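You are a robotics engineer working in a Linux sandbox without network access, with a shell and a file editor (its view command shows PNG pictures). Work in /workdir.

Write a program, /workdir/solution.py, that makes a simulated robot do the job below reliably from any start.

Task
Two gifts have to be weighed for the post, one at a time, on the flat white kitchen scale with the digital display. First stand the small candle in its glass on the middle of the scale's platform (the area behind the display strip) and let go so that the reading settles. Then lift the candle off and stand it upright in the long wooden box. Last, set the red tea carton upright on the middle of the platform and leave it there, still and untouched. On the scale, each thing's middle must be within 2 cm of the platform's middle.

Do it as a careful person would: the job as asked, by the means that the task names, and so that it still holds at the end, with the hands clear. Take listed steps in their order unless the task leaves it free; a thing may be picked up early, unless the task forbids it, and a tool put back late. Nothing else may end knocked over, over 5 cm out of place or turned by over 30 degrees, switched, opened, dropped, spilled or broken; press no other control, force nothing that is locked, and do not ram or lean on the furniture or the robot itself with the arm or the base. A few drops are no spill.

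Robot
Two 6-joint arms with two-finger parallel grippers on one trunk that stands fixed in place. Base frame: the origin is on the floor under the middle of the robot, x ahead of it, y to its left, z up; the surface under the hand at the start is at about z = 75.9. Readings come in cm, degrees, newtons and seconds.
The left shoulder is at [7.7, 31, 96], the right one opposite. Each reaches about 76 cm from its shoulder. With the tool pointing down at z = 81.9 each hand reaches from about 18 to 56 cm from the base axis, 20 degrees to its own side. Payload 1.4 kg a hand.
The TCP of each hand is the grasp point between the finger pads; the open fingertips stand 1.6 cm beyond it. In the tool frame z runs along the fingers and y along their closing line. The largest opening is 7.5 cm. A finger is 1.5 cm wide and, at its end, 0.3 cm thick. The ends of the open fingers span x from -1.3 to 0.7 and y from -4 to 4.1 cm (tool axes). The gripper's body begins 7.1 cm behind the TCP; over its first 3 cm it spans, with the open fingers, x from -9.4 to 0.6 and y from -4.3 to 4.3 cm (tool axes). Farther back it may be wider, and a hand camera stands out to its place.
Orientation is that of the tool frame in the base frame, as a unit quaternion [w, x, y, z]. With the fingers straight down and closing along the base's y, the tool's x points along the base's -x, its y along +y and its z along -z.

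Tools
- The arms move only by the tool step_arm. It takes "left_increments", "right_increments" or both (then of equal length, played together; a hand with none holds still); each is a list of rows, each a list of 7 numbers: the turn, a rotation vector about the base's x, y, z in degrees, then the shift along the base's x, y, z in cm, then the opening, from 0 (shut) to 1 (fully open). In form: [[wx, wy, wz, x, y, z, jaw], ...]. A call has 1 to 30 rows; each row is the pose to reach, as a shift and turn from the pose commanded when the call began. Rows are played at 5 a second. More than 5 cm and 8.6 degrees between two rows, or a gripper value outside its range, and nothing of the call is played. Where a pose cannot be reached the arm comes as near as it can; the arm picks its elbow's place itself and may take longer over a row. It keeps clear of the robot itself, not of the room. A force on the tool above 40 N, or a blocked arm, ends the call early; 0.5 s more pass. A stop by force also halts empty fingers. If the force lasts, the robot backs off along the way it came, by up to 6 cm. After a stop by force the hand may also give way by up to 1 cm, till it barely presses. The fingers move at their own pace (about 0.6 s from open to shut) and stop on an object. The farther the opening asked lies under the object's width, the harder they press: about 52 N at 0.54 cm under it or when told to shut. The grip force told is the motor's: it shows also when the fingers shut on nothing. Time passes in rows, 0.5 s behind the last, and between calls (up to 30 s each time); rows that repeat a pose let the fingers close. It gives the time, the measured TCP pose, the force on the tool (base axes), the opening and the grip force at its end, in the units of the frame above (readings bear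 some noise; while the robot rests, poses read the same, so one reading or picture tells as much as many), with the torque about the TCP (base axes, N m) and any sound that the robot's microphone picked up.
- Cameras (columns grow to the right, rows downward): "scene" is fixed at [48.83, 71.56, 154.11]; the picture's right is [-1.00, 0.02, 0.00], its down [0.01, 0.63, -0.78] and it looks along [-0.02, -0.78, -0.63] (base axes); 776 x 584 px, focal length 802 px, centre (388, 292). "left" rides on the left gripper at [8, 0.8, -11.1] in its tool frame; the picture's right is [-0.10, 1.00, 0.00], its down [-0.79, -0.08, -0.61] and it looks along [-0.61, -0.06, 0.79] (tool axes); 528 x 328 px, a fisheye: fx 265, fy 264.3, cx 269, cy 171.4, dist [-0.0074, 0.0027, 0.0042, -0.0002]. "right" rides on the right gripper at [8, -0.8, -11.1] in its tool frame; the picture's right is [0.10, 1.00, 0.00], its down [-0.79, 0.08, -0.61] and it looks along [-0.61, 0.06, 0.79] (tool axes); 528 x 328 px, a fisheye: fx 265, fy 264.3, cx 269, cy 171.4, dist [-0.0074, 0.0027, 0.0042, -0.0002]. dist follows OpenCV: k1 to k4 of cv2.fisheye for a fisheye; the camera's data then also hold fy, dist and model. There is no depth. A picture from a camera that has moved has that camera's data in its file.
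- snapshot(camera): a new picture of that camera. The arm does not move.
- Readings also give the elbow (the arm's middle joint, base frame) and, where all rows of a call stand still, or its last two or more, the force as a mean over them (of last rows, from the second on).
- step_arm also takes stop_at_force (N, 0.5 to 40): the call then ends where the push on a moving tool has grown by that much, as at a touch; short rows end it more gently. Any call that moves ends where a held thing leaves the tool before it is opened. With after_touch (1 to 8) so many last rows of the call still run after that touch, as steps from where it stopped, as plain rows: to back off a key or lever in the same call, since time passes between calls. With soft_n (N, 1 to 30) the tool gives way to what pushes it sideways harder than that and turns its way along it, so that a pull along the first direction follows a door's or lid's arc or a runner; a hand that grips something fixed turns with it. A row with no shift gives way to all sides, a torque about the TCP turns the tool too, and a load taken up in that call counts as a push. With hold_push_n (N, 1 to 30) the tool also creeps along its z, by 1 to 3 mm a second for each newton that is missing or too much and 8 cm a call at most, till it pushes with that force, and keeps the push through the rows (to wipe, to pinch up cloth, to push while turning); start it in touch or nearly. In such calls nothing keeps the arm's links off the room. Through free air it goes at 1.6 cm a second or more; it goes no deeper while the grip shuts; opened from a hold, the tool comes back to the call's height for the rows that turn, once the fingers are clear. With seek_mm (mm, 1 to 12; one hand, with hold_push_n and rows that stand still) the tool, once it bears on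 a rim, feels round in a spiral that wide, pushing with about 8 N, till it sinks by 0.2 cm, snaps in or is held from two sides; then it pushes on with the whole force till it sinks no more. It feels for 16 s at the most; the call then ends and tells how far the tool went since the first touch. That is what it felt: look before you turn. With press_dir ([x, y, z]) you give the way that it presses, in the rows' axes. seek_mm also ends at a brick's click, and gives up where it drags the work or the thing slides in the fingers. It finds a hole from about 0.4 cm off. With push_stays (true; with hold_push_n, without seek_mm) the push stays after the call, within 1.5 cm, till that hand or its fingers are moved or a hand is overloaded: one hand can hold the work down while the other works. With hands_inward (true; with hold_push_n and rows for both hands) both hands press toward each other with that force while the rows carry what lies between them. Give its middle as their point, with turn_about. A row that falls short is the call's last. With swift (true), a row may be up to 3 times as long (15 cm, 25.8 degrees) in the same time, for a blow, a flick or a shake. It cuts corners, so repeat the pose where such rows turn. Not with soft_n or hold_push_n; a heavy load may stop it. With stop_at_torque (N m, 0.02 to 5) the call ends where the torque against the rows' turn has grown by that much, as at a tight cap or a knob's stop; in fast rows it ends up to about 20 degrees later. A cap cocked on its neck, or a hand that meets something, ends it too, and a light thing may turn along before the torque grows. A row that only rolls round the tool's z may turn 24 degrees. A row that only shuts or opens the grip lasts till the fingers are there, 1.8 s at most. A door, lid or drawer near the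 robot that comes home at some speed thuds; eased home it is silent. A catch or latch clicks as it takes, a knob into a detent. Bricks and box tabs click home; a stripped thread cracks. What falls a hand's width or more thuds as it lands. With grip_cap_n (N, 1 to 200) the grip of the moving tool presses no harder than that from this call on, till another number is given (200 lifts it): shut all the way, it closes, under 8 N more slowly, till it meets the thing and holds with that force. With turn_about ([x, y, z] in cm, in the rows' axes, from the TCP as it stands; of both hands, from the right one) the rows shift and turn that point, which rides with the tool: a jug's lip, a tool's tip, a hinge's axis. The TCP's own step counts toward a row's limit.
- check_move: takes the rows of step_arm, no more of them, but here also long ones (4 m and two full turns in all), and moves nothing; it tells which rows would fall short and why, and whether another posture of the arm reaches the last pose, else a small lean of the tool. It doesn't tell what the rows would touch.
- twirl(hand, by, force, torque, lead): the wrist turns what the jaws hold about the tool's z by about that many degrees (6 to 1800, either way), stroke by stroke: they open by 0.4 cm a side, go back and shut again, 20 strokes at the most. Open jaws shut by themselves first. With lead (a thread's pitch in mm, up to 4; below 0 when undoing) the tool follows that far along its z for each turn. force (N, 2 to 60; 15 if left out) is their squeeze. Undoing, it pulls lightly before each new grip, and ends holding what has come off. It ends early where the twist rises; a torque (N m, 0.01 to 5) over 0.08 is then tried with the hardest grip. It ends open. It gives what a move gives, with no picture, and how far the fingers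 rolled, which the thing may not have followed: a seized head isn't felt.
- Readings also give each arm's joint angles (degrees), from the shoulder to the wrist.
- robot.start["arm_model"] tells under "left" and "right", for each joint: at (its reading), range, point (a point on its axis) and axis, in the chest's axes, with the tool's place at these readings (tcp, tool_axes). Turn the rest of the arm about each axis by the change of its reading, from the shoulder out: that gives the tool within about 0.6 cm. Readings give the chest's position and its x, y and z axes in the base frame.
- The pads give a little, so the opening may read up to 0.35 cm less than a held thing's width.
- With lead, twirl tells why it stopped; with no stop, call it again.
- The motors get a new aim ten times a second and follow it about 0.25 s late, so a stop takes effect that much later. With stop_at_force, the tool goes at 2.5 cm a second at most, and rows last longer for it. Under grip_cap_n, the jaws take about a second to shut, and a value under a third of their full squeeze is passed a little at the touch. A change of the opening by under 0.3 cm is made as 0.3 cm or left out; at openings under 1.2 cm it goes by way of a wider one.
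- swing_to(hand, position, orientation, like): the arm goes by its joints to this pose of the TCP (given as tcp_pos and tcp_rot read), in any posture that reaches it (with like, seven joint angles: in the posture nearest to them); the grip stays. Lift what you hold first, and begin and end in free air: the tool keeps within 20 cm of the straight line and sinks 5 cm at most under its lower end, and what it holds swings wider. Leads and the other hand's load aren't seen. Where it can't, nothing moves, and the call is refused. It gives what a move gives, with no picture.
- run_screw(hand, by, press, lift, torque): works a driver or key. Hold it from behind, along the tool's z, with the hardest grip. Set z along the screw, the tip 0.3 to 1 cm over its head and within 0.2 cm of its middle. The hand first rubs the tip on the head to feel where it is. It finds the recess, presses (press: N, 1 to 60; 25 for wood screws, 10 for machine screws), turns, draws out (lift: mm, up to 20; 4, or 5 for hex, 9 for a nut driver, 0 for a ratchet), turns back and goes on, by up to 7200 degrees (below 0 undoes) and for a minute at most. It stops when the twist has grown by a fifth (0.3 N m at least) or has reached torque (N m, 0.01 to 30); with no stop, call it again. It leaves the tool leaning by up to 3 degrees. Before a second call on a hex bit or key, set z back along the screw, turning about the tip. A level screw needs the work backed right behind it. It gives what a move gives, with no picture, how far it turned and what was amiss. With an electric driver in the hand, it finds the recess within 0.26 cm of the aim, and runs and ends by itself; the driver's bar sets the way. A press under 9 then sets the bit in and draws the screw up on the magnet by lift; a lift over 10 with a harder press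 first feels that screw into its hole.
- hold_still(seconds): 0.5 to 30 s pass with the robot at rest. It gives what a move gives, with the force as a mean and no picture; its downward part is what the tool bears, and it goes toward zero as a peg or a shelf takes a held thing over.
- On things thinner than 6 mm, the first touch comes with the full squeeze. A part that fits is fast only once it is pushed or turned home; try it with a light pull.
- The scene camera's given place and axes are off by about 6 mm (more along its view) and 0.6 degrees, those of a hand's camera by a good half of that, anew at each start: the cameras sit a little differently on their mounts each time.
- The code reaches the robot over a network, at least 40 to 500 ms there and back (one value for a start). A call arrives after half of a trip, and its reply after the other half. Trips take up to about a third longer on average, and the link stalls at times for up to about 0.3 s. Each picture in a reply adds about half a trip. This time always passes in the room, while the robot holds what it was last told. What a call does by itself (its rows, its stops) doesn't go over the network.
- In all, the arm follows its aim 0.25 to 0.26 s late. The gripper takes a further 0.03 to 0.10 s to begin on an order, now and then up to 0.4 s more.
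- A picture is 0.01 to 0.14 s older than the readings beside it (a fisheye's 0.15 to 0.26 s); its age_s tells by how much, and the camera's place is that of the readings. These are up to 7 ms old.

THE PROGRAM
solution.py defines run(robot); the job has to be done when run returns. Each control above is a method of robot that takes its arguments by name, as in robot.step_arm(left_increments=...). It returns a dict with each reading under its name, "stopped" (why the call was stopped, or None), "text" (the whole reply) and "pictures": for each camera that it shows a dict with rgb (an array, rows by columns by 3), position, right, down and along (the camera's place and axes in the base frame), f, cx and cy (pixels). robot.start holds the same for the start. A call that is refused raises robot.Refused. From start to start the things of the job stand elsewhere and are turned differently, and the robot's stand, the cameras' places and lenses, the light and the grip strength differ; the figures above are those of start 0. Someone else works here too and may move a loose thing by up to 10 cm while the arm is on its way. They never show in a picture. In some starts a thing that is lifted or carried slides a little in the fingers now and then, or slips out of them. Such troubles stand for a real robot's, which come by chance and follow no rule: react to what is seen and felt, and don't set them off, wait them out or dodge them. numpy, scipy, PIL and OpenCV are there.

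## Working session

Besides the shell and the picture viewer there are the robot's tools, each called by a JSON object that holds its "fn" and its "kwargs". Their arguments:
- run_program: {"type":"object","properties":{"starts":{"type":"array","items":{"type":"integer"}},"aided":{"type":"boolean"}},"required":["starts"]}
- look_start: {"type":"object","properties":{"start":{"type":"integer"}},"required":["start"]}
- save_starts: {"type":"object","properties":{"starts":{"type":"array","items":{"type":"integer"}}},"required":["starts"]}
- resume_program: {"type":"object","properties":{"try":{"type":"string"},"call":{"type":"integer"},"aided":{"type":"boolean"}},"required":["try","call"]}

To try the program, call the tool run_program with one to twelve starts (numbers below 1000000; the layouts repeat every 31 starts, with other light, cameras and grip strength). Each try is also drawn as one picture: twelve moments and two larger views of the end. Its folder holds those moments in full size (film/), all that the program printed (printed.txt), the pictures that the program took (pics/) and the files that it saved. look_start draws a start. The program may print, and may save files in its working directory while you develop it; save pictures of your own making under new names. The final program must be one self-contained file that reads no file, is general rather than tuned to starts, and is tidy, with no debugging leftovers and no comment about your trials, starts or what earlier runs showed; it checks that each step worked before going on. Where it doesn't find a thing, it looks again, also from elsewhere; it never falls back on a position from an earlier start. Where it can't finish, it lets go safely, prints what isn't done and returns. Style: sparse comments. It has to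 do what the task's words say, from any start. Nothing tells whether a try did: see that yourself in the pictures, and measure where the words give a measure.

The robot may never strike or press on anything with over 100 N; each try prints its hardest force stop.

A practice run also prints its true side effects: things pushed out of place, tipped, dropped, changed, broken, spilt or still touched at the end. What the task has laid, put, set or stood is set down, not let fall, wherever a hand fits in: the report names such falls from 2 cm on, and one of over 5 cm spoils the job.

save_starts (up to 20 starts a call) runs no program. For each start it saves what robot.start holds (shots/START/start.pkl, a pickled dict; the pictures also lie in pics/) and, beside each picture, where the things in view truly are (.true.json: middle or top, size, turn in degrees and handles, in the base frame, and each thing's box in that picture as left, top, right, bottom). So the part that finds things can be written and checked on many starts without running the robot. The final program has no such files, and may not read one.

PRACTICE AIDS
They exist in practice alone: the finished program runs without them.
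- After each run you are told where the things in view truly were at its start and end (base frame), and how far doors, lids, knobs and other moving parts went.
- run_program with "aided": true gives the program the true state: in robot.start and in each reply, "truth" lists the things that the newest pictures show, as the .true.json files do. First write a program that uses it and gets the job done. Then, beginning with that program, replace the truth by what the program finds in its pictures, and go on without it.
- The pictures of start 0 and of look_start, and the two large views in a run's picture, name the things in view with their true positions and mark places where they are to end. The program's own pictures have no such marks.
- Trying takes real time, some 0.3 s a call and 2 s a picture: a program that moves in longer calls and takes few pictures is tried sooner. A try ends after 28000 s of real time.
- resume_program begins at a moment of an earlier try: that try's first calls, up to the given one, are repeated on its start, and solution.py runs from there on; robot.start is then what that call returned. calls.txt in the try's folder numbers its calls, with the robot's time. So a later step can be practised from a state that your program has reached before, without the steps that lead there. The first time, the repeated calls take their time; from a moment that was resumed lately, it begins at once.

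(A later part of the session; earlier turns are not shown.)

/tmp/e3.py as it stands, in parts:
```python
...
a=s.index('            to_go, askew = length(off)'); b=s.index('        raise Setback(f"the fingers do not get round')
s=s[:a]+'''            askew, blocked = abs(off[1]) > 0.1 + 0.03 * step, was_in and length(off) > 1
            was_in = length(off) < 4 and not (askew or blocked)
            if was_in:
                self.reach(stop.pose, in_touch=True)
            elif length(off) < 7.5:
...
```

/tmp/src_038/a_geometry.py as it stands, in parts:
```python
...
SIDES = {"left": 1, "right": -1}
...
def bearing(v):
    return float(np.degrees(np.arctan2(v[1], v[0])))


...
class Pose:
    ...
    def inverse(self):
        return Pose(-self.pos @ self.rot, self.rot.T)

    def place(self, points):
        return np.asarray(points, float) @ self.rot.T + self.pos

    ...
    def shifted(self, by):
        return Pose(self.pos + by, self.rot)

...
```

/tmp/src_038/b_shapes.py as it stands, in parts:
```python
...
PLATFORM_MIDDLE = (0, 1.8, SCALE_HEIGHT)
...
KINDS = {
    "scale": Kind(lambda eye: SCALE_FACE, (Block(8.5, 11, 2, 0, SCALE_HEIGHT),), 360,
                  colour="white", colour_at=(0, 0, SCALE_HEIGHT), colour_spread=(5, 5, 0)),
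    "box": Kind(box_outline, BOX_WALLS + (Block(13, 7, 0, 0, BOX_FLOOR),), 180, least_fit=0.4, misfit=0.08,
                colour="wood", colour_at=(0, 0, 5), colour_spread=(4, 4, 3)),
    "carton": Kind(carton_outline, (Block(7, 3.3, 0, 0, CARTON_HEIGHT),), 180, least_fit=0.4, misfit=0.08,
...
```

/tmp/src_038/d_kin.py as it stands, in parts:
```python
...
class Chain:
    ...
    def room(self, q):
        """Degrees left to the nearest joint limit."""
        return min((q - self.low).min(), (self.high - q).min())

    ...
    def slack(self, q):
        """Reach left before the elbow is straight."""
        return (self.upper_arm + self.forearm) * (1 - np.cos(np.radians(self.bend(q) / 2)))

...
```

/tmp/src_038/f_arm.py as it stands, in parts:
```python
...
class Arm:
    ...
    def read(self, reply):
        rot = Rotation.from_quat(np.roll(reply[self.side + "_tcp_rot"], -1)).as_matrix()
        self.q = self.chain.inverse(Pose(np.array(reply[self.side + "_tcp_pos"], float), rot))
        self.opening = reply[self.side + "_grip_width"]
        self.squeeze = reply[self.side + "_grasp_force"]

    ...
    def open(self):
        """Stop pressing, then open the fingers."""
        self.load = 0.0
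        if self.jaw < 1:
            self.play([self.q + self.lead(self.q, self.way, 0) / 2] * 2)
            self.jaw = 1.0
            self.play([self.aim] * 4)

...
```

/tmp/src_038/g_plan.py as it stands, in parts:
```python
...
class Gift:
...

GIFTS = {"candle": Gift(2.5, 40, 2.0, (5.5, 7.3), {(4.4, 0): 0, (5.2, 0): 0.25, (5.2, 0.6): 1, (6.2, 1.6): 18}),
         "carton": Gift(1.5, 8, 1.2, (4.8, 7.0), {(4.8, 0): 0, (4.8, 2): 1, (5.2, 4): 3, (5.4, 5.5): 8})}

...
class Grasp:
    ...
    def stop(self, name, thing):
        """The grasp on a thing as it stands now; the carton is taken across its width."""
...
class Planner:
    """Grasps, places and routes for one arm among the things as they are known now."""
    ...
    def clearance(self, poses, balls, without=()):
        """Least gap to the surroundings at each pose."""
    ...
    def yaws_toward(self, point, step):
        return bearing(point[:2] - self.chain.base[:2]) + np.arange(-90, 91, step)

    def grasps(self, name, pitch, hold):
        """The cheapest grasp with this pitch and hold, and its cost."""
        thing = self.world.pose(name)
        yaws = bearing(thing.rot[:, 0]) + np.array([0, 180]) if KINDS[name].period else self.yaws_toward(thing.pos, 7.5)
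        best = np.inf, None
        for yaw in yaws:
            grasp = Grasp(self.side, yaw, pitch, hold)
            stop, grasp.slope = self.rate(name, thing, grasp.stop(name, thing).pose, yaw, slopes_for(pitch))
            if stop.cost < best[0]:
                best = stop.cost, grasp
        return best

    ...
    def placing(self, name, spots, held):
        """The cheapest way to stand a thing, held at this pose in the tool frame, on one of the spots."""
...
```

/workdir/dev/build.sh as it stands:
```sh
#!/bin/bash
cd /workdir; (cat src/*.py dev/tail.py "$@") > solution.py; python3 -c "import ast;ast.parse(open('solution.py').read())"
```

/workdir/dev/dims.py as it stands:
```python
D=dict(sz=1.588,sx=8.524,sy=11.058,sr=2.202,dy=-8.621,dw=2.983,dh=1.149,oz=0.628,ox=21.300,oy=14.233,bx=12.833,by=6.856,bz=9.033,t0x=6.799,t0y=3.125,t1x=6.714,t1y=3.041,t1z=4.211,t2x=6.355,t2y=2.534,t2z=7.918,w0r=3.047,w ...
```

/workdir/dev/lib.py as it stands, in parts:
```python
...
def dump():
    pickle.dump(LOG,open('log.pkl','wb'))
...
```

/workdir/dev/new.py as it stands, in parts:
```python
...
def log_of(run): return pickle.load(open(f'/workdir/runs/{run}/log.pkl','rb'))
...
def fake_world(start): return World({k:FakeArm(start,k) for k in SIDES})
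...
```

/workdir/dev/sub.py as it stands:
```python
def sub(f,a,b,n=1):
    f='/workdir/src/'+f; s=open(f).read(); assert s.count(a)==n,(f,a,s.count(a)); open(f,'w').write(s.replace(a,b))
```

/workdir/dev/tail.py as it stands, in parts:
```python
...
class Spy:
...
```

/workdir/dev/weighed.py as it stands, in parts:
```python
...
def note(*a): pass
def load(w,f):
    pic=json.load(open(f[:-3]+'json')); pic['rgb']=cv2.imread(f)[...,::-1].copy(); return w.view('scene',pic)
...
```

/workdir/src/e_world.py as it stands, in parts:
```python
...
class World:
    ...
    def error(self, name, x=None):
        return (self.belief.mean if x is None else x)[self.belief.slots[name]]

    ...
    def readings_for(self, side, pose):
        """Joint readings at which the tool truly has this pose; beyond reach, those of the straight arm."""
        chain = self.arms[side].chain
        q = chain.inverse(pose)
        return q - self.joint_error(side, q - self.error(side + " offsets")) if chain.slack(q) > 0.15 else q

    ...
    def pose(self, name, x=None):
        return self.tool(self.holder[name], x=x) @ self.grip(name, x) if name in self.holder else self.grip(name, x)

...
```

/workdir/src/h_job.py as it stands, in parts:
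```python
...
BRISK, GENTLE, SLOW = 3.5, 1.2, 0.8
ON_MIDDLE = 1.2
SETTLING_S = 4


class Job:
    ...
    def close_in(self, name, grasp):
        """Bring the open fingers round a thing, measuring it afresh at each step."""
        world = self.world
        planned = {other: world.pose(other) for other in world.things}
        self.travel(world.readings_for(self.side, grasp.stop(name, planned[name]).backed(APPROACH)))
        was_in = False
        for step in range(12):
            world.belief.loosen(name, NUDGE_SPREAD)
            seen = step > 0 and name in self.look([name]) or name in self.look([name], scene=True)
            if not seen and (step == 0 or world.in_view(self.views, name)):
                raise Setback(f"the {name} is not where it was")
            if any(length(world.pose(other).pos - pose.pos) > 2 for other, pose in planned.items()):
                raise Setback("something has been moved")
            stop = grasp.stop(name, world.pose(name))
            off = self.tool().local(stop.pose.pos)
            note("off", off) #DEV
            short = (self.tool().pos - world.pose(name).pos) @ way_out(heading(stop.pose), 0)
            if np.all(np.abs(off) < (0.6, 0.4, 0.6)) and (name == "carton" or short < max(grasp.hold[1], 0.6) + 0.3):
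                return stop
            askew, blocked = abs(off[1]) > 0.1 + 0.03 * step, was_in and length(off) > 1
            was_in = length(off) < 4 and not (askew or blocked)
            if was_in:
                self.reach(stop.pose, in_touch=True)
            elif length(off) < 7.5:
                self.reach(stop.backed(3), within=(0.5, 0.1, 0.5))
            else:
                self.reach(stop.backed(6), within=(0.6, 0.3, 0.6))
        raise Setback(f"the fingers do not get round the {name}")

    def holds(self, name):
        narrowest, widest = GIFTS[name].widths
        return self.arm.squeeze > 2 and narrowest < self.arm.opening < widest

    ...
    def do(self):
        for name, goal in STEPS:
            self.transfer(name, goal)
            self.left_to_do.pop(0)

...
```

```bash
cd /workdir; for s in 0 7 11 2; do echo == $s; grep -E "plan|off |AGAIN|candle true|follow.* n=[0-9] " runs/040_start$s/dev.txt | cut -c1-170 | sed -n 2,40p | grep -v "follow" ; done; cat runs/040_start7/calls.txt | sed -n 22,40p | cut -c1-200
```

```text
== 0
[13 t28]     candle true [73.3  7.6 80.1] tilt 0 err [-0.26  0.5   0.  ] yaw 0.0 
[13 t28] plan (np.float64(7.836092361729372), Grasp(side='left', yaw=np.float64(-3.094185107927146), pitch=75, hold=(6.4, 2.1), slope=40))
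[16 t63]     candle true [73.3  7.6 80.1] tilt 0 err [-0.38  0.58 -0.  ] yaw 0.0 
[16 t63] off [ 4.19  0.05 10.07]
[19 t68]     candle true [73.3  7.6 80.1] tilt 0 err [-0.48  0.62 -0.  ] yaw 0.0 
[19 t68] off [2.71 0.06 5.3 ]
[21 t71]     candle true [73.3  7.6 80.1] tilt 0 err [-0.52  0.79 -0.  ] yaw 0.0 
[21 t71] off [1.52 0.29 2.68]
[23 t74]     candle true [73.3  7.6 80.1] tilt 0 err [-0.53  0.79 -0.  ] yaw 0.0 
[23 t74] off [1.16 0.02 2.72]
[25 t77]     candle true [73.3  7.6 80.1] tilt 0 err [-0.53  0.8  -0.  ] yaw 0.0 
[25 t77] off [ 0.38 -0.1  -0.07]
[26 t81] AGAIN the candle does not sit in the fingers
[31 t87]     candle true [76.7  7.5 80.1] tilt 0 err [-3.91  0.88 -0.  ] yaw 0.0 
[34 t96]     candle true [76.7  7.5 80.1] tilt 0 err [-0.49  0.57 -0.  ] yaw 0.0 
[34 t96] plan (np.float64(8.102353981780775), Grasp(side='left', yaw=np.float64(5.151119841838071), pitch=75, hold=(6.4, 2.1), slope=40))
[37 t102]     candle true [76.7  7.5 80.1] tilt 0 err [-0.53  0.64 -0.  ] yaw 0.0 
[37 t102] off [4.9  0.28 9.92]
[39 t106]     candle true [72.   3.  80.1] tilt 0 err [ 4.15  5.13 -0.  ] yaw 0.0 
[41 t106]     candle true [72.   3.  80.1] tilt 0 err [-0.43  0.72 -0.  ] yaw 0.0 
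[41 t106] AGAIN something has been moved
[44 t112]     candle true [72.   3.  80.1] tilt 0 err [-0.54  0.61 -0.  ] yaw 0.0 
[44 t112] plan (np.float64(6.241975800979853), Grasp(side='left', yaw=np.float64(-21.96250635466871), pitch=70, hold=(6.4, 2.1), slope=20))
[47 t118]     candle true [72.   3.  80.1] tilt 0 err [-0.56  0.68 -0.  ] yaw 0.0 
[47 t118] off [-0.11  0.35 11.02]
[49 t122]     candle true [72.   3.  80.1] tilt 0 err [-0.66  0.7  -0.  ] yaw 0.0 
[49 t122] off [0.29 0.08 5.97]
[51 t125]     candle true [72.   3.  80.1] tilt 0 err [-0.71  0.63  0.  ] yaw 0.0 
[51 t125] off [ 0.09 -0.08  2.97]
== 7
[13 t32]     candle true [69.8 11.1 80.1] tilt 0 err [ 0.65 -0.34  0.  ] yaw 0.0 
[13 t32] plan (np.float64(8.92339958146313), Grasp(side='left', yaw=np.float64(-1.6183502905184284), pitch=70, hold=(6.4, 2.1), slope=20))
[16 t68]     candle true [69.8 11.1 80.1] tilt 0 err [ 0.99 -0.4   0.01] yaw 0.0 
[16 t68] off [-1.29 -0.62 11.28]
[18 t72]     candle true [69.8 11.1 80.1] tilt 0 err [ 1.18 -0.52  0.01] yaw 0.0 
[18 t72] off [-0.17 -0.05  6.28]
[20 t76]     candle true [69.8 11.1 80.1] tilt 0 err [ 1.27 -0.6   0.01] yaw 0.0 
[20 t76] off [-0.13 -0.13  3.18]
[22 t80]     candle true [69.8 11.1 80.1] tilt 0 err [ 1.47 -0.67  0.01] yaw 0.0 
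[22 t80] off [-0.28 -0.06  0.06]
[23 t85] AGAIN the candle does not sit in the fingers
[28 t91]     candle true [72.5 10.9 80.1] tilt 0 err [ 1.28 -0.64  0.  ] yaw 0.0 
[28 t91] plan (np.float64(9.371380781885039), Grasp(side='left', yaw=np.float64(6.270990282097653), pitch=70, hold=(6.4, 2.1), slope=40))
[31 t98]     candle true [72.5 10.9 80.1] tilt 0 err [ 1.34 -0.67  0.  ] yaw 0.0 
[31 t98] off [ 3.58  0.01 10.47]
[33 t103]     candle true [72.5 10.9 80.1] tilt 0 err [ 1.58 -0.65  0.01] yaw 0.0 
[33 t103] off [1.53 0.02 5.86]
[35 t107]     candle true [72.5 10.9 80.1] tilt 0 err [ 1.76 -0.71  0.01] yaw 0.0 
[35 t107] off [ 0.87 -0.06  2.95]
[37 t110]     candle true [72.5 10.9 80.1] tilt 0 err [ 1.85 -0.83  0.01] yaw 0.0 
[37 t110] off [-0.23 -0.25  0.12]
[41 t115]     candle true [71.9 11.5 81.7] tilt 1 err [ 1.62 -1.26  0.09] yaw 0.0 [ 0.1   0.39 -0.35 -0.15 -0.    0.1 ]
[44 t125]     candle true [51.9 -3.5 83.5] tilt 5 err [ 1.39 -0.42 -0.06] yaw 0.0 [ 0.22  4.06 -0.46  0.21  0.11 -0.04]
[51 t139]     candle true [52.1 -4.3 81.1] tilt 0 err [ 1.32 -0.34 -0.01] yaw 0.0 
[57 t156]     candle true [52.1 -4.3 81.1] tilt 0 err [ 1.26 -0.44 -0.01] yaw 0.0 
== 11
[13 t31]     candle true [73.3  7.6 80.1] tilt 0 err [-0.54  0.36  0.  ] yaw 0.0 
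[13 t31] plan (np.float64(9.049148888862382), Grasp(side='left', yaw=np.float64(-3.274054999081592), pitch=75, hold=(6.4, 2.1), slope=40))
[16 t66]     candle true [73.3  7.6 80.1] tilt 0 err [-0.44  0.29  0.01] yaw 0.0 
[16 t66] off [4.21 0.11 9.84]
[18 t71]     candle true [73.3  7.6 80.1] tilt 0 err [-0.41  0.36  0.01] yaw 0.0 
[18 t71] off [2.06 0.13 5.65]
[20 t74]     candle true [73.3  7.6 80.1] tilt 0 err [-0.45  0.32  0.01] yaw 0.0 
[20 t74] off [ 1.1  -0.06  2.61]
[22 t77]     candle true [73.3  7.6 80.1] tilt 0 err [-0.42  0.31  0.01] yaw 0.0 
[22 t77] off [-0.12  0.1   0.02]
[23 t82] AGAIN the candle does not sit in the fingers
[28 t89]     candle true [76.4  7.4 80.1] tilt 0 err [-3.48  0.52  0.01] yaw 0.0 
[31 t98]     candle true [76.4  7.4 80.1] tilt 0 err [-0.43  0.22  0.  ] yaw 0.0 
[31 t98] plan (np.float64(9.44034055416077), Grasp(side='left', yaw=np.float64(4.757635627848231), pitch=75, hold=(6.4, 2.1), slope=40))
[34 t105]     candle true [76.4  7.4 80.1] tilt 0 err [-0.4   0.2   0.01] yaw 0.0 
[34 t105] off [ 4.22  0.02 10.19]
[36 t109]     candle true [76.4  7.4 80.1] tilt 0 err [-0.33  0.3   0.01] yaw 0.0 
[36 t109] off [2.44 0.21 5.52]
[38 t112]     candle true [76.4  7.4 80.1] tilt 0 err [-0.35  0.3   0.01] yaw 0.0 
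[38 t112] off [1.23 0.06 2.6 ]
[40 t116]     candle true [76.4  7.4 80.1] tilt 0 err [-0.27  0.29  0.02] yaw 0.0 
[40 t116] off [-0.14 -0.02  0.06]
[44 t121]     candle true [76.1  7.9 81.8] tilt 1 err [-0.27 -0.04  0.19] yaw 0.0 [-0.16  0.67  0.24 -0.12  0.06  0.46]
[47 t129]     candle true [54.3 -6.2 83.7] tilt 1 err [-0.37  0.35 -0.17] yaw 0.0 [-0.05  0.97 -0.02 -0.04  0.09  0.24]
[55 t143]     candle true [54.6 -6.9 81.1] tilt 0 err [-0.32  0.39  0.  ] yaw 0.0 
[59 t158]     candle true [54.6 -6.9 81.1] tilt 0 err [-0.4   0.24 -0.  ] yaw 0.0 
== 2
[13 t27]     candle true [73.3  7.6 80.1] tilt 0 err [-0.94  0.66  0.  ] yaw 0.0 
[13 t27] plan (np.float64(9.093357171872), Grasp(side='left', yaw=np.float64(-3.141427889000852), pitch=75, hold=(6.4, 2.1), slope=40))
[16 t63]     candle true [73.3  7.6 80.1] tilt 0 err [-0.77  0.47  0.01] yaw 0.0 
[16 t63] off [ 3.4  -0.68 10.17]
[18 t66]     candle true [78.9  5.1 80.1] tilt 0 err [-6.42  2.77  0.01] yaw 0.0 
[18 t66] off [2.37 0.12 5.56]
[20 t70]     candle true [78.9  5.1 80.1] tilt 0 err [-0.2   0.43  0.  ] yaw 0.0 
[20 t70] AGAIN something has been moved
[23 t74]     candle true [78.9  5.1 80.1] tilt 0 err [-0.63  0.46 -0.  ] yaw 0.0 
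[23 t74] plan (np.float64(11.450418178127915), Grasp(side='left', yaw=np.float64(-11.18364831238214), pitch=75, hold=(6.4, 2.1), slope=15))
[26 t79]     candle true [78.9  5.1 80.1] tilt 0 err [-0.62  0.47 -0.  ] yaw 0.0 
[26 t79] off [-0.08  0.37 10.99]
[28 t83]     candle true [78.9  5.1 80.1] tilt 0 err [-0.59  0.48  0.  ] yaw 0.0 
[28 t83] off [-0.34  0.07  6.03]
[30 t86]     candle true [78.9  5.1 80.1] tilt 0 err [-0.44  0.4   0.  ] yaw 0.0 
[30 t86] off [-0.34  0.    3.25]
[32 t89]     candle true [78.9  5.1 80.1] tilt 0 err [-0.38  0.33  0.  ] yaw 0.0 
[32 t89] off [-0.33 -0.07  0.08]
[36 t94]     candle true [78.1  5.3 81.2] tilt 1 err [-0.44  0.24  0.19] yaw 0.0 [ 0.02  1.37  0.2  -0.11 -0.07  0.2 ]
[39 t101]     candle true [54.6 -6.1 83.7] tilt 1 err [-0.59  0.41 -0.09] yaw 0.0 [ 0.2   0.06 -0.55 -0.08 -0.07  0.06]
[47 t114]     candle true [54.6 -6.7 81.1] tilt 0 err [-0.5   0.45 -0.  ] yaw 0.0 
[51 t128]     candle true [54.6 -6.7 81.1] tilt 0 err [-0.6   0.35 -0.  ] yaw 0.0 
22 79.9 s snapshot
23 84.6 s step_arm
24 85.9 s step_arm
25 87.9 s step_arm
26 91.4 s step_arm
27 91.8 s snapshot
28 92.3 s snapshot
29 98.0 s step_arm
30 98.4 s snapshot
31 98.9 s snapshot
32 103.1 s step_arm
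33 103.4 s snapshot
34 106.6 s step_arm
35 106.9 s snapshot
36 110.0 s step_arm
37 110.4 s snapshot
38 113.2 s step_arm
39 115.3 s step_arm
40 115.6 s snapshot
```

```bash
cd /workdir; cat > /tmp/force.py <<'EOF'

HOLD = (6.3, 2.4)
GIFTS["candle"] = Gift(2.5, 7, 2.0, (5.5, 7.3), {HOLD: 0})
STEPS = STEPS[:1]
SETBACKS_ALLOWED = 4
def plan_move(world, name, spots):
    best = np.inf, None
    for side in SIDES:
        for pitch in (75, 70):
            cost, grasp = Planner(world, side).grasps(name, pitch, HOLD)
            if grasp:
                held = grasp.stop(name, world.pose(name)).pose.inverse() @ world.pose(name)
                cost += Planner(world, side).placing(name, spots, held).cost + (75 - pitch)
                if cost < best[0]: best = cost, grasp
    note("plan", best)
    return best[1]
EOF
dev/build.sh /tmp/force.py; wc -l /tmp/new.txt; grep -E "MISSING|!|error|skip" /tmp/new.txt
```

```text
39 /tmp/new.txt
014_start28 scal:0.0(1.63) box:0.3(0.87) cart:0.2(1.23) tray:0.2(0.69) lamp:MISSING(0.14) shak:0.1(1.33) seco:0.2(0.65) napk:0.4(0.60) cand:0.2(0.98) cpu 43
```

{"fn": "run_program", "kwargs": {"starts": [0,2,7,11], "aided": true}}

```text
start 0: the program ran to its end; ended at 151 s after 61 calls; force stops 0; side effects: jar candle was dragged, not carried; picture: runs/041_start0/film.png
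truly, at the start (base frame, cm): jar candle middle [73.3, 7.6, 80.1], turned -135.0 degrees; kitchen scale pan top [54.3, -6.5, 77.8], turned -45.0 degrees; peg box top [26.2, 8.8, 76.7], turned 95.0 degrees; tea box middle [66.5, -22.6, 79.9], turned -135.0 degrees; kitchen scale tare button middle [50.8, -17.7, 77.9], slid to -0.0 (shut 0.0, open 0.2); peg box middle [26.2, 8.8, 80.5], turned 95.0 degrees; kitchen scale middle [53.0, -7.8, 76.9], turned -45.0 degrees
truly, at the end (base frame, cm): jar candle middle [79.7, 7.4, 80.1], turned -128.0 degrees; kitchen scale pan top [54.3, -6.5, 77.8], turned -45.0 degrees; peg box top [26.2, 8.8, 76.7], turned 95.0 degrees; tea box middle [66.5, -22.6, 79.9], turned -135.0 degrees
truly, parts that move: kitchen scale tare button slides from 0 (shut) to 2 (open) mm: -0 at the start, -0 to -0 on the way, -0 at the end; table lamp switch turns from 0 (shut) to 50 (open) degrees: 50 at the start, 50 to 50 on the way, 50 at the end
Setback: stopped in row 4 (left hand): the held thing left the tool; the commanded pose is now the measured one
Setback: the candle does not sit in the fingers
Setback: the candle does not sit in the fingers
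Setback: no arm can take the candle to the scale
Giving up: no arm can take the candle to the scale
Not done: the candle on the scale
calls 62 cpu 72

start 2: the program ran to its end; ended at 159 s after 65 calls; force stops 0; side effects: jar candle was dragged, not carried; picture: runs/041_start2/film.png
truly, at the start (base frame, cm): jar candle middle [73.3, 7.6, 80.1], turned -135.0 degrees; kitchen scale pan top [54.3, -6.5, 77.8], turned -45.0 degrees; peg box top [31.1, 2.1, 76.7], turned -140.0 degrees; tea box middle [66.5, -22.6, 79.9], turned -135.0 degrees; kitchen scale tare button middle [50.8, -17.7, 77.9], slid to -0.0 (shut 0.0, open 0.2); kitchen scale middle [53.0, -7.8, 76.9], turned -45.0 degrees; peg box middle [31.1, 2.1, 80.5], turned -140.0 degrees
truly, at the end (base frame, cm): jar candle middle [79.5, 7.8, 80.1], turned -129.0 degrees; kitchen scale pan top [54.3, -6.5, 77.8], turned -45.0 degrees; peg box top [31.1, 2.1, 76.7], turned -140.0 degrees; tea box middle [66.5, -22.6, 79.9], turned -135.0 degrees
truly, parts that move: kitchen scale tare button slides from 0 (shut) to 2 (open) mm: -0 at the start, -0 to -0 on the way, -0 at the end; table lamp switch turns from 0 (shut) to 50 (open) degrees: 50 at the start, 50 to 50 on the way, 50 at the end
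Setback: the candle does not sit in the fingers
Setback: stopped in row 5 (left hand): the held thing left the tool; the commanded pose is now the measured one
Setback: the candle does not sit in the fingers
Setback: no arm can take the candle to the scale
Giving up: no arm can take the candle to the scale
Not done: the candle on the scale
calls 66 cpu 74

start 7: the program ran to its end; ended at 182 s after 69 calls; force stops 0; side effects: jar candle was dragged, not carried; picture: runs/041_start7/film.png
truly, at the start (base frame, cm): jar candle middle [69.8, 11.1, 80.1], turned -135.0 degrees; kitchen scale pan top [52.0, -3.8, 77.8], turned -45.0 degrees; peg box top [32.4, 9.8, 76.7], turned 109.0 degrees; tea box middle [62.9, -19.1, 79.9], turned -135.0 degrees; kitchen scale tare button middle [48.6, -15.1, 77.9], slid to -0.0 (shut 0.0, open 0.2); kitchen scale middle [50.8, -5.1, 76.9], turned -45.0 degrees; peg box middle [32.4, 9.8, 80.5], turned 109.0 degrees; table pepper shaker middle [74.8, -0.1, 81.0], turned -135.0 degrees
truly, at the end (base frame, cm): jar candle middle [75.0, 4.9, 80.1], turned -162.0 degrees; kitchen scale pan top [52.0, -3.8, 77.8], turned -45.0 degrees; tea box middle [62.9, -19.1, 79.9], turned -135.0 degrees
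truly, parts that move: kitchen scale tare button slides from 0 (shut) to 2 (open) mm: -0 at the start, -0 to -0 on the way, -0 at the end; table lamp switch turns from 0 (shut) to 50 (open) degrees: 50 at the start, 50 to 50 on the way, 50 at the end
Setback: something has been moved
Setback: stopped in row 4 (left hand): the held thing left the tool; the commanded pose is now the measured one
Setback: the candle does not sit in the fingers
Setback: the candle does not sit in the fingers
Giving up: the candle does not sit in the fingers
Not done: the candle on the scale
calls 70 cpu 77

start 11: the program ran to its end; ended at 171 s after 63 calls; force stops 0; side effects: jar candle was dragged, not carried; picture: runs/041_start11/film.png
truly, at the start (base frame, cm): jar candle middle [73.3, 7.6, 80.1], turned -135.0 degrees; kitchen scale pan top [54.3, -6.5, 77.8], turned -45.0 degrees; peg box top [30.4, 1.8, 76.7], turned 47.0 degrees; tea box middle [66.5, -22.6, 79.9], turned -135.0 degrees; peg box middle [30.4, 1.8, 80.5], turned 47.0 degrees; kitchen scale tare button middle [50.8, -17.7, 77.9], slid to -0.0 (shut 0.0, open 0.2); kitchen scale middle [53.0, -7.8, 76.9], turned -45.0 degrees; wad of napkins middle [72.7, 19.2, 83.6], turned -95.0 degrees
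truly, at the end (base frame, cm): jar candle middle [78.8, 7.7, 80.1], turned -130.0 degrees; kitchen scale pan top [54.3, -6.5, 77.8], turned -45.0 degrees; peg box top [30.4, 1.8, 76.7], turned 47.0 degrees; tea box middle [66.5, -22.6, 79.9], turned -135.0 degrees
truly, parts that move: kitchen scale tare button slides from 0 (shut) to 2 (open) mm: -0 at the start, -0 to -0 on the way, -0 at the end; table lamp switch turns from 0 (shut) to 50 (open) degrees: 50 at the start, 50 to 50 on the way, 50 at the end
Setback: the candle does not sit in the fingers
Setback: stopped in row 6 (left hand): the held thing left the tool; the commanded pose is now the measured one
Setback: the candle does not sit in the fingers
Setback: no arm can take the candle to the scale
Giving up: no arm can take the candle to the scale
Not done: the candle on the scale
calls 64 cpu 72
```

```bash
cd /workdir; cat > /tmp/edit.py <<'EOF'
exec(open('/workdir/dev/sub.py').read())
sub('g_plan.py','''GIFTS = {"candle": Gift(2.5, 40, 2.0, (5.5, 7.3), {(4.4, 0): 0, (5.2, 0): 0.25, (5.2, 0.6): 1, (6.2, 1.6): 18}),
''','''GIFTS = {"candle": Gift(2.5, 40, 2.0, (5.5, 7.3), {(4.4, 0): 0, (5.2, 0): 0.25, (5.2, 0.6): 1, (6.2, 1.6): 18,
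                                                   (6.3, 1.8): 40, (6.4, 2): 60}),
''')
sub('h_job.py','''            if np.all(np.abs(off) < (0.6, 0.4, 0.6)) and (name == "carton" or short < max(grasp.hold[1], 0.6) + 0.3):
''','''            deep_enough = name == "carton" or short < np.clip(grasp.hold[1] + 0.3, 0.9, FINGERTIP_HOLD)
            if np.all(np.abs(off) < (0.6, 0.4, 0.6)) and deep_enough:
''')
sub('h_job.py','''ON_MIDDLE = 1.2
''','''ON_MIDDLE = 1.2
FINGERTIP_HOLD = 2.1  # farther short of its middle, the fingers squeeze the round glass out
''')
EOF
python3 /tmp/edit.py; dev/build.sh; wc -l /tmp/new.txt; grep -E "MISSING|!|error|skip" /tmp/new.txt; grep -E "plan|MOVED|AGAIN|candle true" runs/039_start538/dev.txt | cut -c1-170 | head -20; cat runs/039_start538/calls.txt | sed -n 12,30p
```

```text
76 /tmp/new.txt
014_start28 scal:0.0(1.63) box:0.3(0.87) cart:0.2(1.23) tray:0.2(0.69) lamp:MISSING(0.14) shak:0.1(1.33) seco:0.2(0.65) napk:0.4(0.60) cand:0.2(0.98) cpu 43
[13 t27]     candle true [73.3  7.6 80.1] tilt 0 err [-0.43  0.07  0.  ] yaw 0.0 
[13 t27] plan candle (np.float64(6.798603102397696), Grasp(side='left', yaw=np.float64(4.037876032866617), pitch=65, hold=(5.2, 0.6), slope=40))
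[16 t63] MOVED candle [-0.21 72.42  7.97  0.  ] [ 0.63 78.67  5.15  0.  ]
[16 t63]     candle true [79.1  5.1 80.1] tilt 0 err [-0.33  0.02  0.  ] yaw 0.0 
[16 t63] AGAIN something has been moved
[18 t63]     candle true [79.1  5.1 80.1] tilt 0 err [-0.31 -0.    0.01] yaw 0.0 
[18 t63] plan candle (inf, None)
[18 t63] AGAIN no arm can take the candle to the scale
[30 t94]     candle true [79.1  5.1 80.1] tilt 0 err [-0.44  0.02  0.  ] yaw 0.0 
[30 t94] plan candle (inf, None)
[30 t94] AGAIN no arm can take the candle to the scale
[41 t146]     candle true [79.1  5.1 80.1] tilt 0 err [-0.48  0.01  0.  ] yaw 0.0 
[41 t146] plan candle (inf, None)
[41 t146] AGAIN no arm can take the candle to the scale
12 23.2 s snapshot
13 27.2 s step_arm
14 62.8 s step_arm
15 62.9 s snapshot
16 63.1 s snapshot
17 64.7 s snapshot
18 64.8 s snapshot
19 73.1 s step_arm
20 73.2 s snapshot
21 77.3 s step_arm
22 77.4 s snapshot
23 79.7 s step_arm
24 79.8 s snapshot
25 83.8 s step_arm
26 87.9 s step_arm
27 88.0 s snapshot
28 90.2 s step_arm
29 90.3 s snapshot
30 94.5 s step_arm
```

```bash
cd /workdir; ls dev /tmp/*.py; cat dev/resume*.py 2>/dev/null | head -30
```

```text
/tmp/a.py
/tmp/c.py
/tmp/c1.py
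/tmp/c2.py
/tmp/c3.py
/tmp/c518.py
/tmp/ch.py
/tmp/crop.py
/tmp/drop.py
/tmp/drop2.py
/tmp/drop3.py
/tmp/e1.py
/tmp/e2.py
/tmp/e3.py
/tmp/e4.py
/tmp/e5.py
/tmp/edge_drop.py
/tmp/edit.py
/tmp/env.py
/tmp/exp.py
/tmp/expo.py
/tmp/f1.py
/tmp/f2.py
/tmp/f3.py
/tmp/f4.py
/tmp/f5.py
/tmp/f6.py
/tmp/f7.py
/tmp/f8.py
/tmp/final_028.py
/tmp/final_037.py
/tmp/final_038.py
/tmp/force.py
/tmp/g.py
/tmp/g1.py
/tmp/g2.py
/tmp/g3.py
/tmp/h1.py
/tmp/h2.py
/tmp/harvest.py
/tmp/lean.py
/tmp/mk.py
/tmp/mont.py
/tmp/mv.py
/tmp/nap.py
/tmp/p1.py
/tmp/p2.py
/tmp/p3.py
/tmp/q.py
/tmp/r.py
/tmp/r10.py
/tmp/r510.py
/tmp/reach.py
/tmp/res518.py
/tmp/sv.py
/tmp/sw.py
/tmp/t544.py
/tmp/tab.py
/tmp/tint.py
/tmp/tip1.py
/tmp/tip2.py
/tmp/tray1.py
/tmp/tray2.py
/tmp/w.py
/tmp/why.py
/tmp/why2.py
/tmp/why3.py
/tmp/why4.py
/tmp/why5.py
/tmp/wid.py

dev:
allsurveys.py
base.py
build.sh
cam.py
dims.py
e1.py
e2.py
e3.py
ev.py
final.sh
fit0.py
kin.py
lag.py
lib.py
margins.py
mk.sh
new.py
replay.py
s.sh
sub.py
surveys.py
tail.py
tr.py
weighed.py
```

```bash
cd /workdir; cat /tmp/res518.py; sed -n 30,60p dev/new.py
```

```text
_inner = run
def run(robot):
    L = pickle.load(open('/workdir/runs/034_start518/log.pkl', 'rb'))
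    class Proxy:
        start = L[0][1]; Refused = robot.Refused; i = 0
        def __getattr__(s, k):
            def call(**kw):
                Proxy.i += 1
                if Proxy.i <= 96:
                    assert L[Proxy.i][0] == k
                    return L[Proxy.i][1]
                return getattr(robot, k)(**kw)
            return call
    _inner(Proxy())
def put_truth(w,T,spread=None):
    for n in KINDS:
        if n in T: w.stand(n,upright(T[n][0],T[n][1],0,T[n][2]),STANDING_SPREAD if spread is None else spread)
def draw(w,view,names=None,S=1.5,x=None,mask=True):
    x=w.belief.mean if x is None else x
    im=view.rgb[...,::-1].copy()
    if mask:
        c,_=cv2.findContours(view.free,cv2.RETR_LIST,cv2.CHAIN_APPROX_NONE); cv2.drawContours(im,c,-1,(255,0,255),1)
    im=cv2.resize(im,None,fx=S,fy=S,interpolation=cv2.INTER_CUBIC)
    for t in w.traces(view,names or list(w.things),x):
        for u in (w.projected(view,t,x)[0]+.5)*S-.5: cv2.circle(im,tuple(np.clip(np.round(u*8),-999,99999).astype(int).tolist()),10,(255,0,0),-1,cv2.LINE_AA,3)
    return im
def views_of(run):
    L=log_of(run); w=fake_world(L[0][1])
    for tag,r in L:
        for a in w.arms.values(): a.update(r)
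        for cam,p in r.get('pictures',{}).items():
            if tag!='start': yield w,w.view(cam,p),r
def fmt(rep): return ' '.join(f'{n[:6]}:{m:.2f}/{s:.1f}' for n,(m,s) in rep.items())
def rebuild():
    exec(compile(open('/workdir/src/b_shapes.py').read(),'b','exec'),globals())
def dim_tables(keys):
    out={}
    for k in keys:
        D[k]+=.001; rebuild(); out[k]=(dict(D),SCALE_FACE.copy(),TRAY_EDGE.copy()); D[k]-=.001
    rebuild(); return out
def dim_normal(w,v,names,keys,tabs,reach=2.5,info=0,pull=0):
    global D,SCALE_FACE,TRAY_EDGE
    x,cov=w.belief.mean,w.belief.cov; H=np.zeros((len(keys),)*2); g=np.zeros(len(keys)); C=np.zeros((len(keys),len(x))); base=(D,SCALE_FACE,TRAY_EDGE)
    for t in w.traces(v,names,x):
        pose=w.outlined(v,t.name,x); cam=v.posed(w.camera(v,x))
```

```bash
cd /workdir; sed 's/034_start518/039_start538/; s/<= 96/<= 14/' /tmp/res518.py > /tmp/res538.py; dev/build.sh /tmp/res538.py; ls runs/039_start538 | head -5
```

```text
calls.txt
dev.txt
film
film.png
log.pkl
```

{"fn": "resume_program", "kwargs": {"try": "039_start538", "call": 14, "aided": true}}

```text
start 538: the program ran to its end; ended at 177 s after 27 calls; force stops 0; side effects: jar candle was dragged, not carried; picture: runs/042_start538/film.png
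truly, at the start (base frame, cm): jar candle middle [73.3, 7.6, 80.1], turned -135.0 degrees; kitchen scale pan top [54.3, -6.5, 77.8], turned -45.0 degrees; peg box top [30.4, 1.8, 76.7], turned 47.0 degrees; tea box middle [66.5, -22.6, 79.9], turned -135.0 degrees; kitchen scale tare button middle [50.8, -17.7, 77.9], slid to -0.0 (shut 0.0, open 0.2); peg box middle [30.4, 1.8, 80.5], turned 47.0 degrees; kitchen scale middle [53.0, -7.8, 76.9], turned -45.0 degrees
truly, at the end (base frame, cm): jar candle middle [79.1, 5.1, 80.1], turned -134.0 degrees; kitchen scale pan top [54.3, -6.5, 77.8], turned -45.0 degrees; peg box top [30.4, 1.8, 76.7], turned 47.0 degrees; tea box middle [66.5, -22.6, 79.9], turned -135.0 degrees
truly, parts that move: kitchen scale tare button slides from 0 (shut) to 2 (open) mm: -0 at the start, -0 to -0 on the way, -0 at the end; table lamp switch turns from 0 (shut) to 50 (open) degrees: 50 at the start, 50 to 50 on the way, 50 at the end
Setback: something has been moved
Setback: no arm can take the candle to the scale
Setback: no arm can take the candle to the scale
Setback: no arm can take the candle to the scale
Giving up: no arm can take the candle to the scale
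Not done: the candle on the scale
Not done: the candle in the box
Not done: the carton on the scale
calls 42 cpu 135
```

```bash
cd /workdir; cat dev/replay.py | head -40; grep -E "plan|candle true" runs/042_start538/dev.txt | cut -c1-170 | head -20
```

```text
"""replay.py RUN : runs the try's own solution.py on its logged replies"""
import os; os.environ["OMP_NUM_THREADS"]=os.environ["OPENBLAS_NUM_THREADS"]="1"
import sys,pickle,numpy as np
run=sys.argv[1]; L=pickle.load(open(f'/workdir/runs/{run}/log.pkl','rb')); os.makedirs('/tmp/rp',exist_ok=True); os.chdir('/tmp/rp')
G={}; exec(compile(open(f'/workdir/runs/{run}/solution.py').read(),'sol','exec'),G)
class Fake:
    start=L[0][1]; Refused=KeyError; i=0
    def __getattr__(s,k):
        def call(**kw):
            Fake.i+=1; assert L[Fake.i][0]==k,(Fake.i,k); return L[Fake.i][1]
        return call
if __name__=='__main__':
    job=G['Job'](G['Spy'](Fake()))
    try: job.do()
    except Exception:
        tb=sys.exc_info()[2]
        while tb.tb_next and tb.tb_frame.f_code.co_name!='rough_fit': tb=tb.tb_next
        v=tb.tb_frame.f_locals; print(Fake.i,sys.exc_info()[1],np.isfinite(v['slopes']).all(),np.isfinite(v['root']).all(),np.abs(v['slopes']).max(),np.abs(v['root']).max())
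        pickle.dump(v['slopes'].reshape(-1,len(v['x']))@v['root'],open('/tmp/svd.pkl','wb'))
[13 t27]     candle true [73.3  7.6 80.1] tilt 0 err [-0.43  0.07  0.  ] yaw 0.0 
[13 t27] plan candle (np.float64(6.798603102397696), Grasp(side='left', yaw=np.float64(4.037876032866617), pitch=65, hold=(5.2, 0.6), slope=40))
[16 t63]     candle true [79.1  5.1 80.1] tilt 0 err [-0.35  0.03  0.  ] yaw 0.0 
[18 t63]     candle true [79.1  5.1 80.1] tilt 0 err [-0.31  0.01  0.01] yaw 0.0 
[18 t63] plan candle (inf, None)
[30 t125]     candle true [79.1  5.1 80.1] tilt 0 err [-0.43  0.01  0.  ] yaw 0.0 
[30 t125] plan candle (inf, None)
[41 t177]     candle true [79.1  5.1 80.1] tilt 0 err [-0.43  0.    0.  ] yaw 0.0 
[41 t177] plan candle (inf, None)
```

```bash
cd /workdir; cat > /tmp/why538.py <<'EOF'
import os; os.environ["OMP_NUM_THREADS"]=os.environ["OPENBLAS_NUM_THREADS"]="1"
import sys,pickle,numpy as np
L=pickle.load(open('/workdir/runs/042_start538/log.pkl','rb')); os.makedirs('/tmp/rp',exist_ok=True); os.chdir('/tmp/rp')
import glob
for f in sorted(glob.glob('/workdir/src/*.py'))+['/workdir/dev/tail.py']: exec(compile(open(f).read(),f,'exec'))
class Done(Exception): pass
class Fake:
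    start=L[0][1]; Refused=KeyError; i=0
    def __getattr__(s,k):
        def call(**kw):
            Fake.i+=1
            if Fake.i>18: raise Done
            return L[Fake.i][1]
        return call
job=Job(Spy(Fake()))
try: job.do()
except Done: pass
w=job.world
pickle.dump(dict(things={k:(v.pos,v.rot) for k,v in w.things.items()},mean=w.belief.mean,posture=w.posture,q={k:a.q for k,a in w.arms.items()}),open('/tmp/w538.pkl','wb'))
print(w.pose('candle').pos,w.error('left offsets'),w.error('right offsets'))
for side in SIDES:
  P=Planner(w,side); th=w.pose('candle')
  for hold in list(GIFTS['candle'].holds)[3:]:
    for pitch in (60,65,70,75,80):
        best=None
        for yaw in P.yaws_toward(th.pos,7.5)[9:16]:
            pose=Grasp(side,yaw,pitch,hold).stop('candle',th).pose
            q=w.readings_for(side,pose); sl=P.chain.slack(q),P.chain.slack(P.chain.inverse(pose))
            row=(min(sl),*sl,yaw,P.chain.room(q),P.clearance([pose],P.hand,['candle'])[0])
            if best is None or row[0]>best[0] or row[0]==best[0] and abs(yaw-P.yaws_toward(th.pos,7.5)[12])<1: best=row
        print(side,hold,pitch,np.round(best[1:],2))
EOF
python3 /tmp/why538.py
```

```text
Setback: something has been moved
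Setback: no arm can take the candle to the scale
[78.79  5.11 76.81] [ 0.67 -0.17  0.17  1.04  2.08 -0.44] [-0.29  0.41 -0.85  1.54  0.01 -1.9 ]
left (6.2, 1.6) 60 [  0.     0.   -18.87  11.75  -0.34]
left (6.2, 1.6) 65 [  0.     0.   -18.87  11.75  -0.51]
left (6.2, 1.6) 70 [  0.     0.   -18.87  11.75  -0.57]
left (6.2, 1.6) 75 [  0.32   0.33 -18.87  24.43  -0.62]
left (6.2, 1.6) 80 [  1.     1.02 -18.87  33.91  -1.81]
left (6.3, 1.8) 60 [  0.     0.   -18.87  11.75  -0.51]
left (6.3, 1.8) 65 [  0.     0.   -18.87  11.75  -0.58]
left (6.3, 1.8) 70 [  0.     0.   -18.87  11.75  -0.62]
left (6.3, 1.8) 75 [  0.52   0.53 -18.87  27.99  -0.65]
left (6.3, 1.8) 80 [  1.21   1.23 -18.87  35.09  -1.71]
left (6.4, 2) 60 [  0.     0.   -18.87  11.75  -0.58]
left (6.4, 2) 65 [  0.     0.   -18.87  11.75  -0.63]
left (6.4, 2) 70 [  0.     0.   -18.87  11.75  -0.67]
left (6.4, 2) 75 [  0.72   0.73 -18.87  30.91  -0.69]
left (6.4, 2) 80 [  1.41   1.43 -18.87  36.19  -1.55]
right (6.2, 1.6) 60 [ 0.    0.   25.76 11.75 -0.25]
right (6.2, 1.6) 65 [ 0.    0.   25.76 11.75 -0.21]
right (6.2, 1.6) 70 [ 0.    0.   25.76 11.75 -0.18]
right (6.2, 1.6) 75 [ 0.    0.   25.76 11.75 -0.21]
right (6.2, 1.6) 80 [ 0.    0.   25.76 11.75 -1.1 ]
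right (6.3, 1.8) 60 [ 0.    0.   25.76 11.75 -0.18]
right (6.3, 1.8) 65 [ 0.    0.   25.76 11.75 -0.13]
right (6.3, 1.8) 70 [ 0.    0.   25.76 11.75 -0.1 ]
right (6.3, 1.8) 75 [ 0.    0.   25.76 11.75 -0.12]
right (6.3, 1.8) 80 [ 0.    0.   25.76 11.75 -0.9 ]
right (6.4, 2) 60 [ 0.    0.   25.76 11.75 -0.09]
right (6.4, 2) 65 [ 0.    0.   25.76 11.75 -0.04]
right (6.4, 2) 70 [ 0.    0.   25.76 11.75 -0.  ]
right (6.4, 2) 75 [ 0.    0.   25.76 11.75 -0.05]
right (6.4, 2) 80 [ 0.    0.   25.76 11.75 -0.8 ]
```

```bash
cd /workdir; cat > /tmp/why538b.py <<'EOF'
exec(open('/workdir/dev/new.py').read())
def note(*a): pass
S=pickle.load(open('/tmp/w538.pkl','rb')); w=fake_world(log_of('042_start538')[0][1])
w.things={k:Pose(*v) for k,v in S['things'].items()}; w.belief.mean=S['mean']; w.posture=S['posture']
for k,a in w.arms.items(): a.q=S['q'][k]
if __name__=='__main__':
  print({k:w.pose(k).pos for k in w.things})
  side='left'; P=Planner(w,side); th=w.pose('candle')
  for hold in [(6.2,1.6),(6.4,2)]:
    for pitch in (75,77.5):
        for yaw in P.yaws_toward(th.pos,7.5)[12]+np.arange(0,13,2.5):
            pose=Grasp(side,yaw,pitch,hold).stop('candle',th).pose
            q=w.readings_for(side,pose); sl=P.chain.slack(q),P.chain.slack(P.chain.inverse(pose))
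            print(hold,pitch,round(yaw),np.round(sl,2),{n:round(float(P.clearance([pose],P.hand,[m for m in P.solids if m!=n])[0]),2) for n in ('tray','napkins','robot','shaker','lamp')})
EOF
python3 /tmp/why538b.py
```

```text
{'scale': array([52.62, -7.67, 75.99]), 'box': array([29.97,  2.16, 76.01]), 'carton': array([ 66.  , -22.54,  75.99]), 'tray': array([78.87, 10.65, 76.01]), 'lamp': array([85.61,  8.82, 76.8 ]), 'shaker': array([77.88, -3.7 , 76.8 ]), 'second shaker': array([82.65, -0.4 , 76.8 ]), 'napkins': array([73.  , 18.92, 76.8 ]), 'candle': array([78.79,  5.11, 76.81])}
(6.2, 1.6) 75 -19 [0.32 0.33] {'tray': -0.62, 'napkins': -0.6, 'robot': 0.18, 'shaker': 0.18, 'lamp': 0.18}
(6.2, 1.6) 75 -16 [0.3  0.31] {'tray': -0.54, 'napkins': -0.32, 'robot': 0.18, 'shaker': 0.18, 'lamp': 0.18}
(6.2, 1.6) 75 -14 [0.23 0.24] {'tray': -0.42, 'napkins': -0.03, 'robot': 0.18, 'shaker': 0.18, 'lamp': 0.18}
(6.2, 1.6) 75 -11 [0.14 0.14] {'tray': -0.29, 'napkins': 0.18, 'robot': 0.18, 'shaker': 0.18, 'lamp': 0.18}
(6.2, 1.6) 75 -9 [0. 0.] {'tray': -0.15, 'napkins': 0.18, 'robot': 0.18, 'shaker': 0.18, 'lamp': 0.18}
(6.2, 1.6) 75 -6 [0. 0.] {'tray': -0.02, 'napkins': 0.18, 'robot': 0.18, 'shaker': 0.18, 'lamp': 0.18}
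(6.2, 1.6) 77.5 -19 [0.69 0.7 ] {'tray': -1.23, 'napkins': -0.61, 'robot': -0.41, 'shaker': -0.41, 'lamp': -0.41}
(6.2, 1.6) 77.5 -16 [0.67 0.68] {'tray': -1.18, 'napkins': -0.41, 'robot': -0.41, 'shaker': -0.41, 'lamp': -0.41}
(6.2, 1.6) 77.5 -14 [0.61 0.62] {'tray': -1.02, 'napkins': -0.41, 'robot': -0.41, 'shaker': -0.41, 'lamp': -0.41}
(6.2, 1.6) 77.5 -11 [0.5  0.52] {'tray': -0.84, 'napkins': -0.41, 'robot': -0.41, 'shaker': -0.41, 'lamp': -0.41}
(6.2, 1.6) 77.5 -9 [0.36 0.37] {'tray': -0.67, 'napkins': -0.41, 'robot': -0.41, 'shaker': -0.41, 'lamp': -0.41}
(6.2, 1.6) 77.5 -6 [0.18 0.19] {'tray': -0.52, 'napkins': -0.41, 'robot': -0.41, 'shaker': -0.41, 'lamp': -0.41}
(6.4, 2) 75 -19 [0.72 0.73] {'tray': -0.32, 'napkins': -0.69, 'robot': 0.38, 'shaker': 0.38, 'lamp': 0.38}
(6.4, 2) 75 -16 [0.7  0.71] {'tray': -0.19, 'napkins': -0.4, 'robot': 0.38, 'shaker': 0.38, 'lamp': 0.38}
(6.4, 2) 75 -14 [0.64 0.65] {'tray': -0.03, 'napkins': -0.1, 'robot': 0.38, 'shaker': 0.38, 'lamp': 0.38}
(6.4, 2) 75 -11 [0.53 0.54] {'tray': 0.13, 'napkins': 0.22, 'robot': 0.38, 'shaker': 0.38, 'lamp': 0.38}
(6.4, 2) 75 -9 [0.39 0.4 ] {'tray': 0.28, 'napkins': 0.38, 'robot': 0.38, 'shaker': 0.38, 'lamp': 0.38}
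(6.4, 2) 75 -6 [0.2  0.21] {'tray': 0.38, 'napkins': 0.38, 'robot': 0.38, 'shaker': 0.38, 'lamp': 0.38}
(6.4, 2) 77.5 -19 [1.1  1.12] {'tray': -0.96, 'napkins': -0.7, 'robot': -0.21, 'shaker': -0.21, 'lamp': -0.21}
(6.4, 2) 77.5 -16 [1.08 1.09] {'tray': -0.79, 'napkins': -0.41, 'robot': -0.21, 'shaker': -0.21, 'lamp': -0.21}
(6.4, 2) 77.5 -14 [1.01 1.03] {'tray': -0.6, 'napkins': -0.21, 'robot': -0.21, 'shaker': -0.21, 'lamp': -0.21}
(6.4, 2) 77.5 -11 [0.91 0.92] {'tray': -0.41, 'napkins': -0.21, 'robot': -0.21, 'shaker': -0.21, 'lamp': -0.21}
(6.4, 2) 77.5 -9 [0.76 0.77] {'tray': -0.24, 'napkins': -0.21, 'robot': -0.21, 'shaker': -0.21, 'lamp': -0.21}
(6.4, 2) 77.5 -6 [0.57 0.58] {'tray': -0.21, 'napkins': -0.21, 'robot': -0.21, 'shaker': -0.21, 'lamp': -0.21}
```

```bash
cd /workdir; cat > /tmp/edit.py <<'EOF'
exec(open('/workdir/dev/sub.py').read())
sub('g_plan.py','''    def grasps(self, name, pitch, hold):
        """The cheapest grasp with this pitch and hold, and its cost."""
        thing = self.world.pose(name)
        yaws = bearing(thing.rot[:, 0]) + np.array([0, 180]) if KINDS[name].period else self.yaws_toward(thing.pos, 7.5)
        best = np.inf, None
        for yaw in yaws:
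''','''    def grasps(self, name, pitch, hold, yaw_step):
        """The cheapest grasp with this pitch and hold, and its cost."""
        thing = self.world.pose(name)
        lengthwise = bearing(thing.rot[:, 0]) + np.array([0, 180])
        best = np.inf, None
        for yaw in lengthwise if KINDS[name].period else self.yaws_toward(thing.pos, yaw_step):
''')
sub('g_plan.py','''def plan_move(world, name, spots):
    """The arm and grasp that suit both where a thing stands and where it goes."""
    options = []
    for side, pitch, (hold, hold_cost) in itertools.product(SIDES, range(0, 76, 5), GIFTS[name].holds.items()):
        cost, grasp = Planner(world, side).grasps(name, pitch, hold)
''','''def best_grasp(world, name, spots, pitches, yaw_step):
    """The arm and grasp that suit both where a thing stands and where it goes."""
    options = []
    for side, pitch, (hold, hold_cost) in itertools.product(SIDES, pitches, GIFTS[name].holds.items()):
        cost, grasp = Planner(world, side).grasps(name, pitch, hold, yaw_step)
''')
sub('g_plan.py','''    return best[1]

''','''    return best[1]


def plan_move(world, name, spots):
    """A grasp from a coarse choice, or else from a fine one of those that reach farthest."""
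    return best_grasp(world, name, spots, np.arange(0, 76, 5), 7.5) \\
        or best_grasp(world, name, spots, np.arange(60, 80, 2.5), 2.5)

''')
EOF
python3 /tmp/edit.py; cat > /tmp/why538c.py <<'EOF'
__name__='x'
exec(open('/tmp/why538b.py').read())
def note(*a): print(*a)
for dx in (-.4,0,.2,.4,.6):
    w.things['candle']=Pose(*S['things']['candle']).shifted([dx,0,0]); t=time.process_time()
    plan_move(w,'candle',[(w.pose('scale').place(PLATFORM_MIDDLE),0)]); print(dx,time.process_time()-t)
EOF
python3 /tmp/why538c.py; dev/build.sh /tmp/res538.py
```

```text
plan candle (np.float64(53.74723187174862), Grasp(side='left', yaw=np.float64(-11.468350489154435), pitch=np.int64(75), hold=(6.3, 1.8), slope=np.int64(15)))
-0.4 1.219281061
plan candle (inf, None)
plan candle (np.float64(78.412631969507), Grasp(side='left', yaw=np.float64(-8.871489644198487), pitch=np.float64(77.5), hold=(6.4, 2), slope=40))
0 2.3703230590000004
plan candle (inf, None)
plan candle (inf, None)
0.2 2.4728286680000005
plan candle (inf, None)
plan candle (inf, None)
0.4 2.4136057319999997
plan candle (inf, None)
plan candle (inf, None)
0.6 2.1617759900000006
```

{"fn": "resume_program", "kwargs": {"try": "039_start538", "call": 14, "aided": true}}

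```text
start 538: the program ran to its end; ended at 325 s after 83 calls; force stops 0; side effects: jar candle was dragged, not carried; picture: runs/043_start538/film.png
truly, at the start (base frame, cm): jar candle middle [73.3, 7.6, 80.1], turned -135.0 degrees; kitchen scale pan top [54.3, -6.5, 77.8], turned -45.0 degrees; peg box top [30.4, 1.8, 76.7], turned 47.0 degrees; tea box middle [66.5, -22.6, 79.9], turned -135.0 degrees; kitchen scale tare button middle [50.8, -17.7, 77.9], slid to -0.0 (shut 0.0, open 0.2); peg box middle [30.4, 1.8, 80.5], turned 47.0 degrees; kitchen scale middle [53.0, -7.8, 76.9], turned -45.0 degrees
truly, at the end (base frame, cm): jar candle middle [79.1, 5.1, 80.1], turned -134.0 degrees; kitchen scale pan top [54.3, -6.5, 77.8], turned -45.0 degrees; peg box top [30.4, 1.8, 76.7], turned 47.0 degrees; tea box middle [66.5, -22.6, 79.9], turned -135.0 degrees
truly, parts that move: kitchen scale tare button slides from 0 (shut) to 2 (open) mm: -0 at the start, -0 to -0 on the way, -0 at the end; table lamp switch turns from 0 (shut) to 50 (open) degrees: 50 at the start, 50 to 50 on the way, 50 at the end
Setback: something has been moved
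Setback: the place is out of reach
Setback: no arm can take the candle to the scale
Setback: the place is out of reach
Setback: no arm can take the candle to the scale
Setback: the place is out of reach
Setback: no arm can take the candle to the scale
Giving up: no arm can take the candle to the scale
Not done: the candle on the scale
Not done: the candle in the box
Not done: the carton on the scale
calls 98 cpu 173
```

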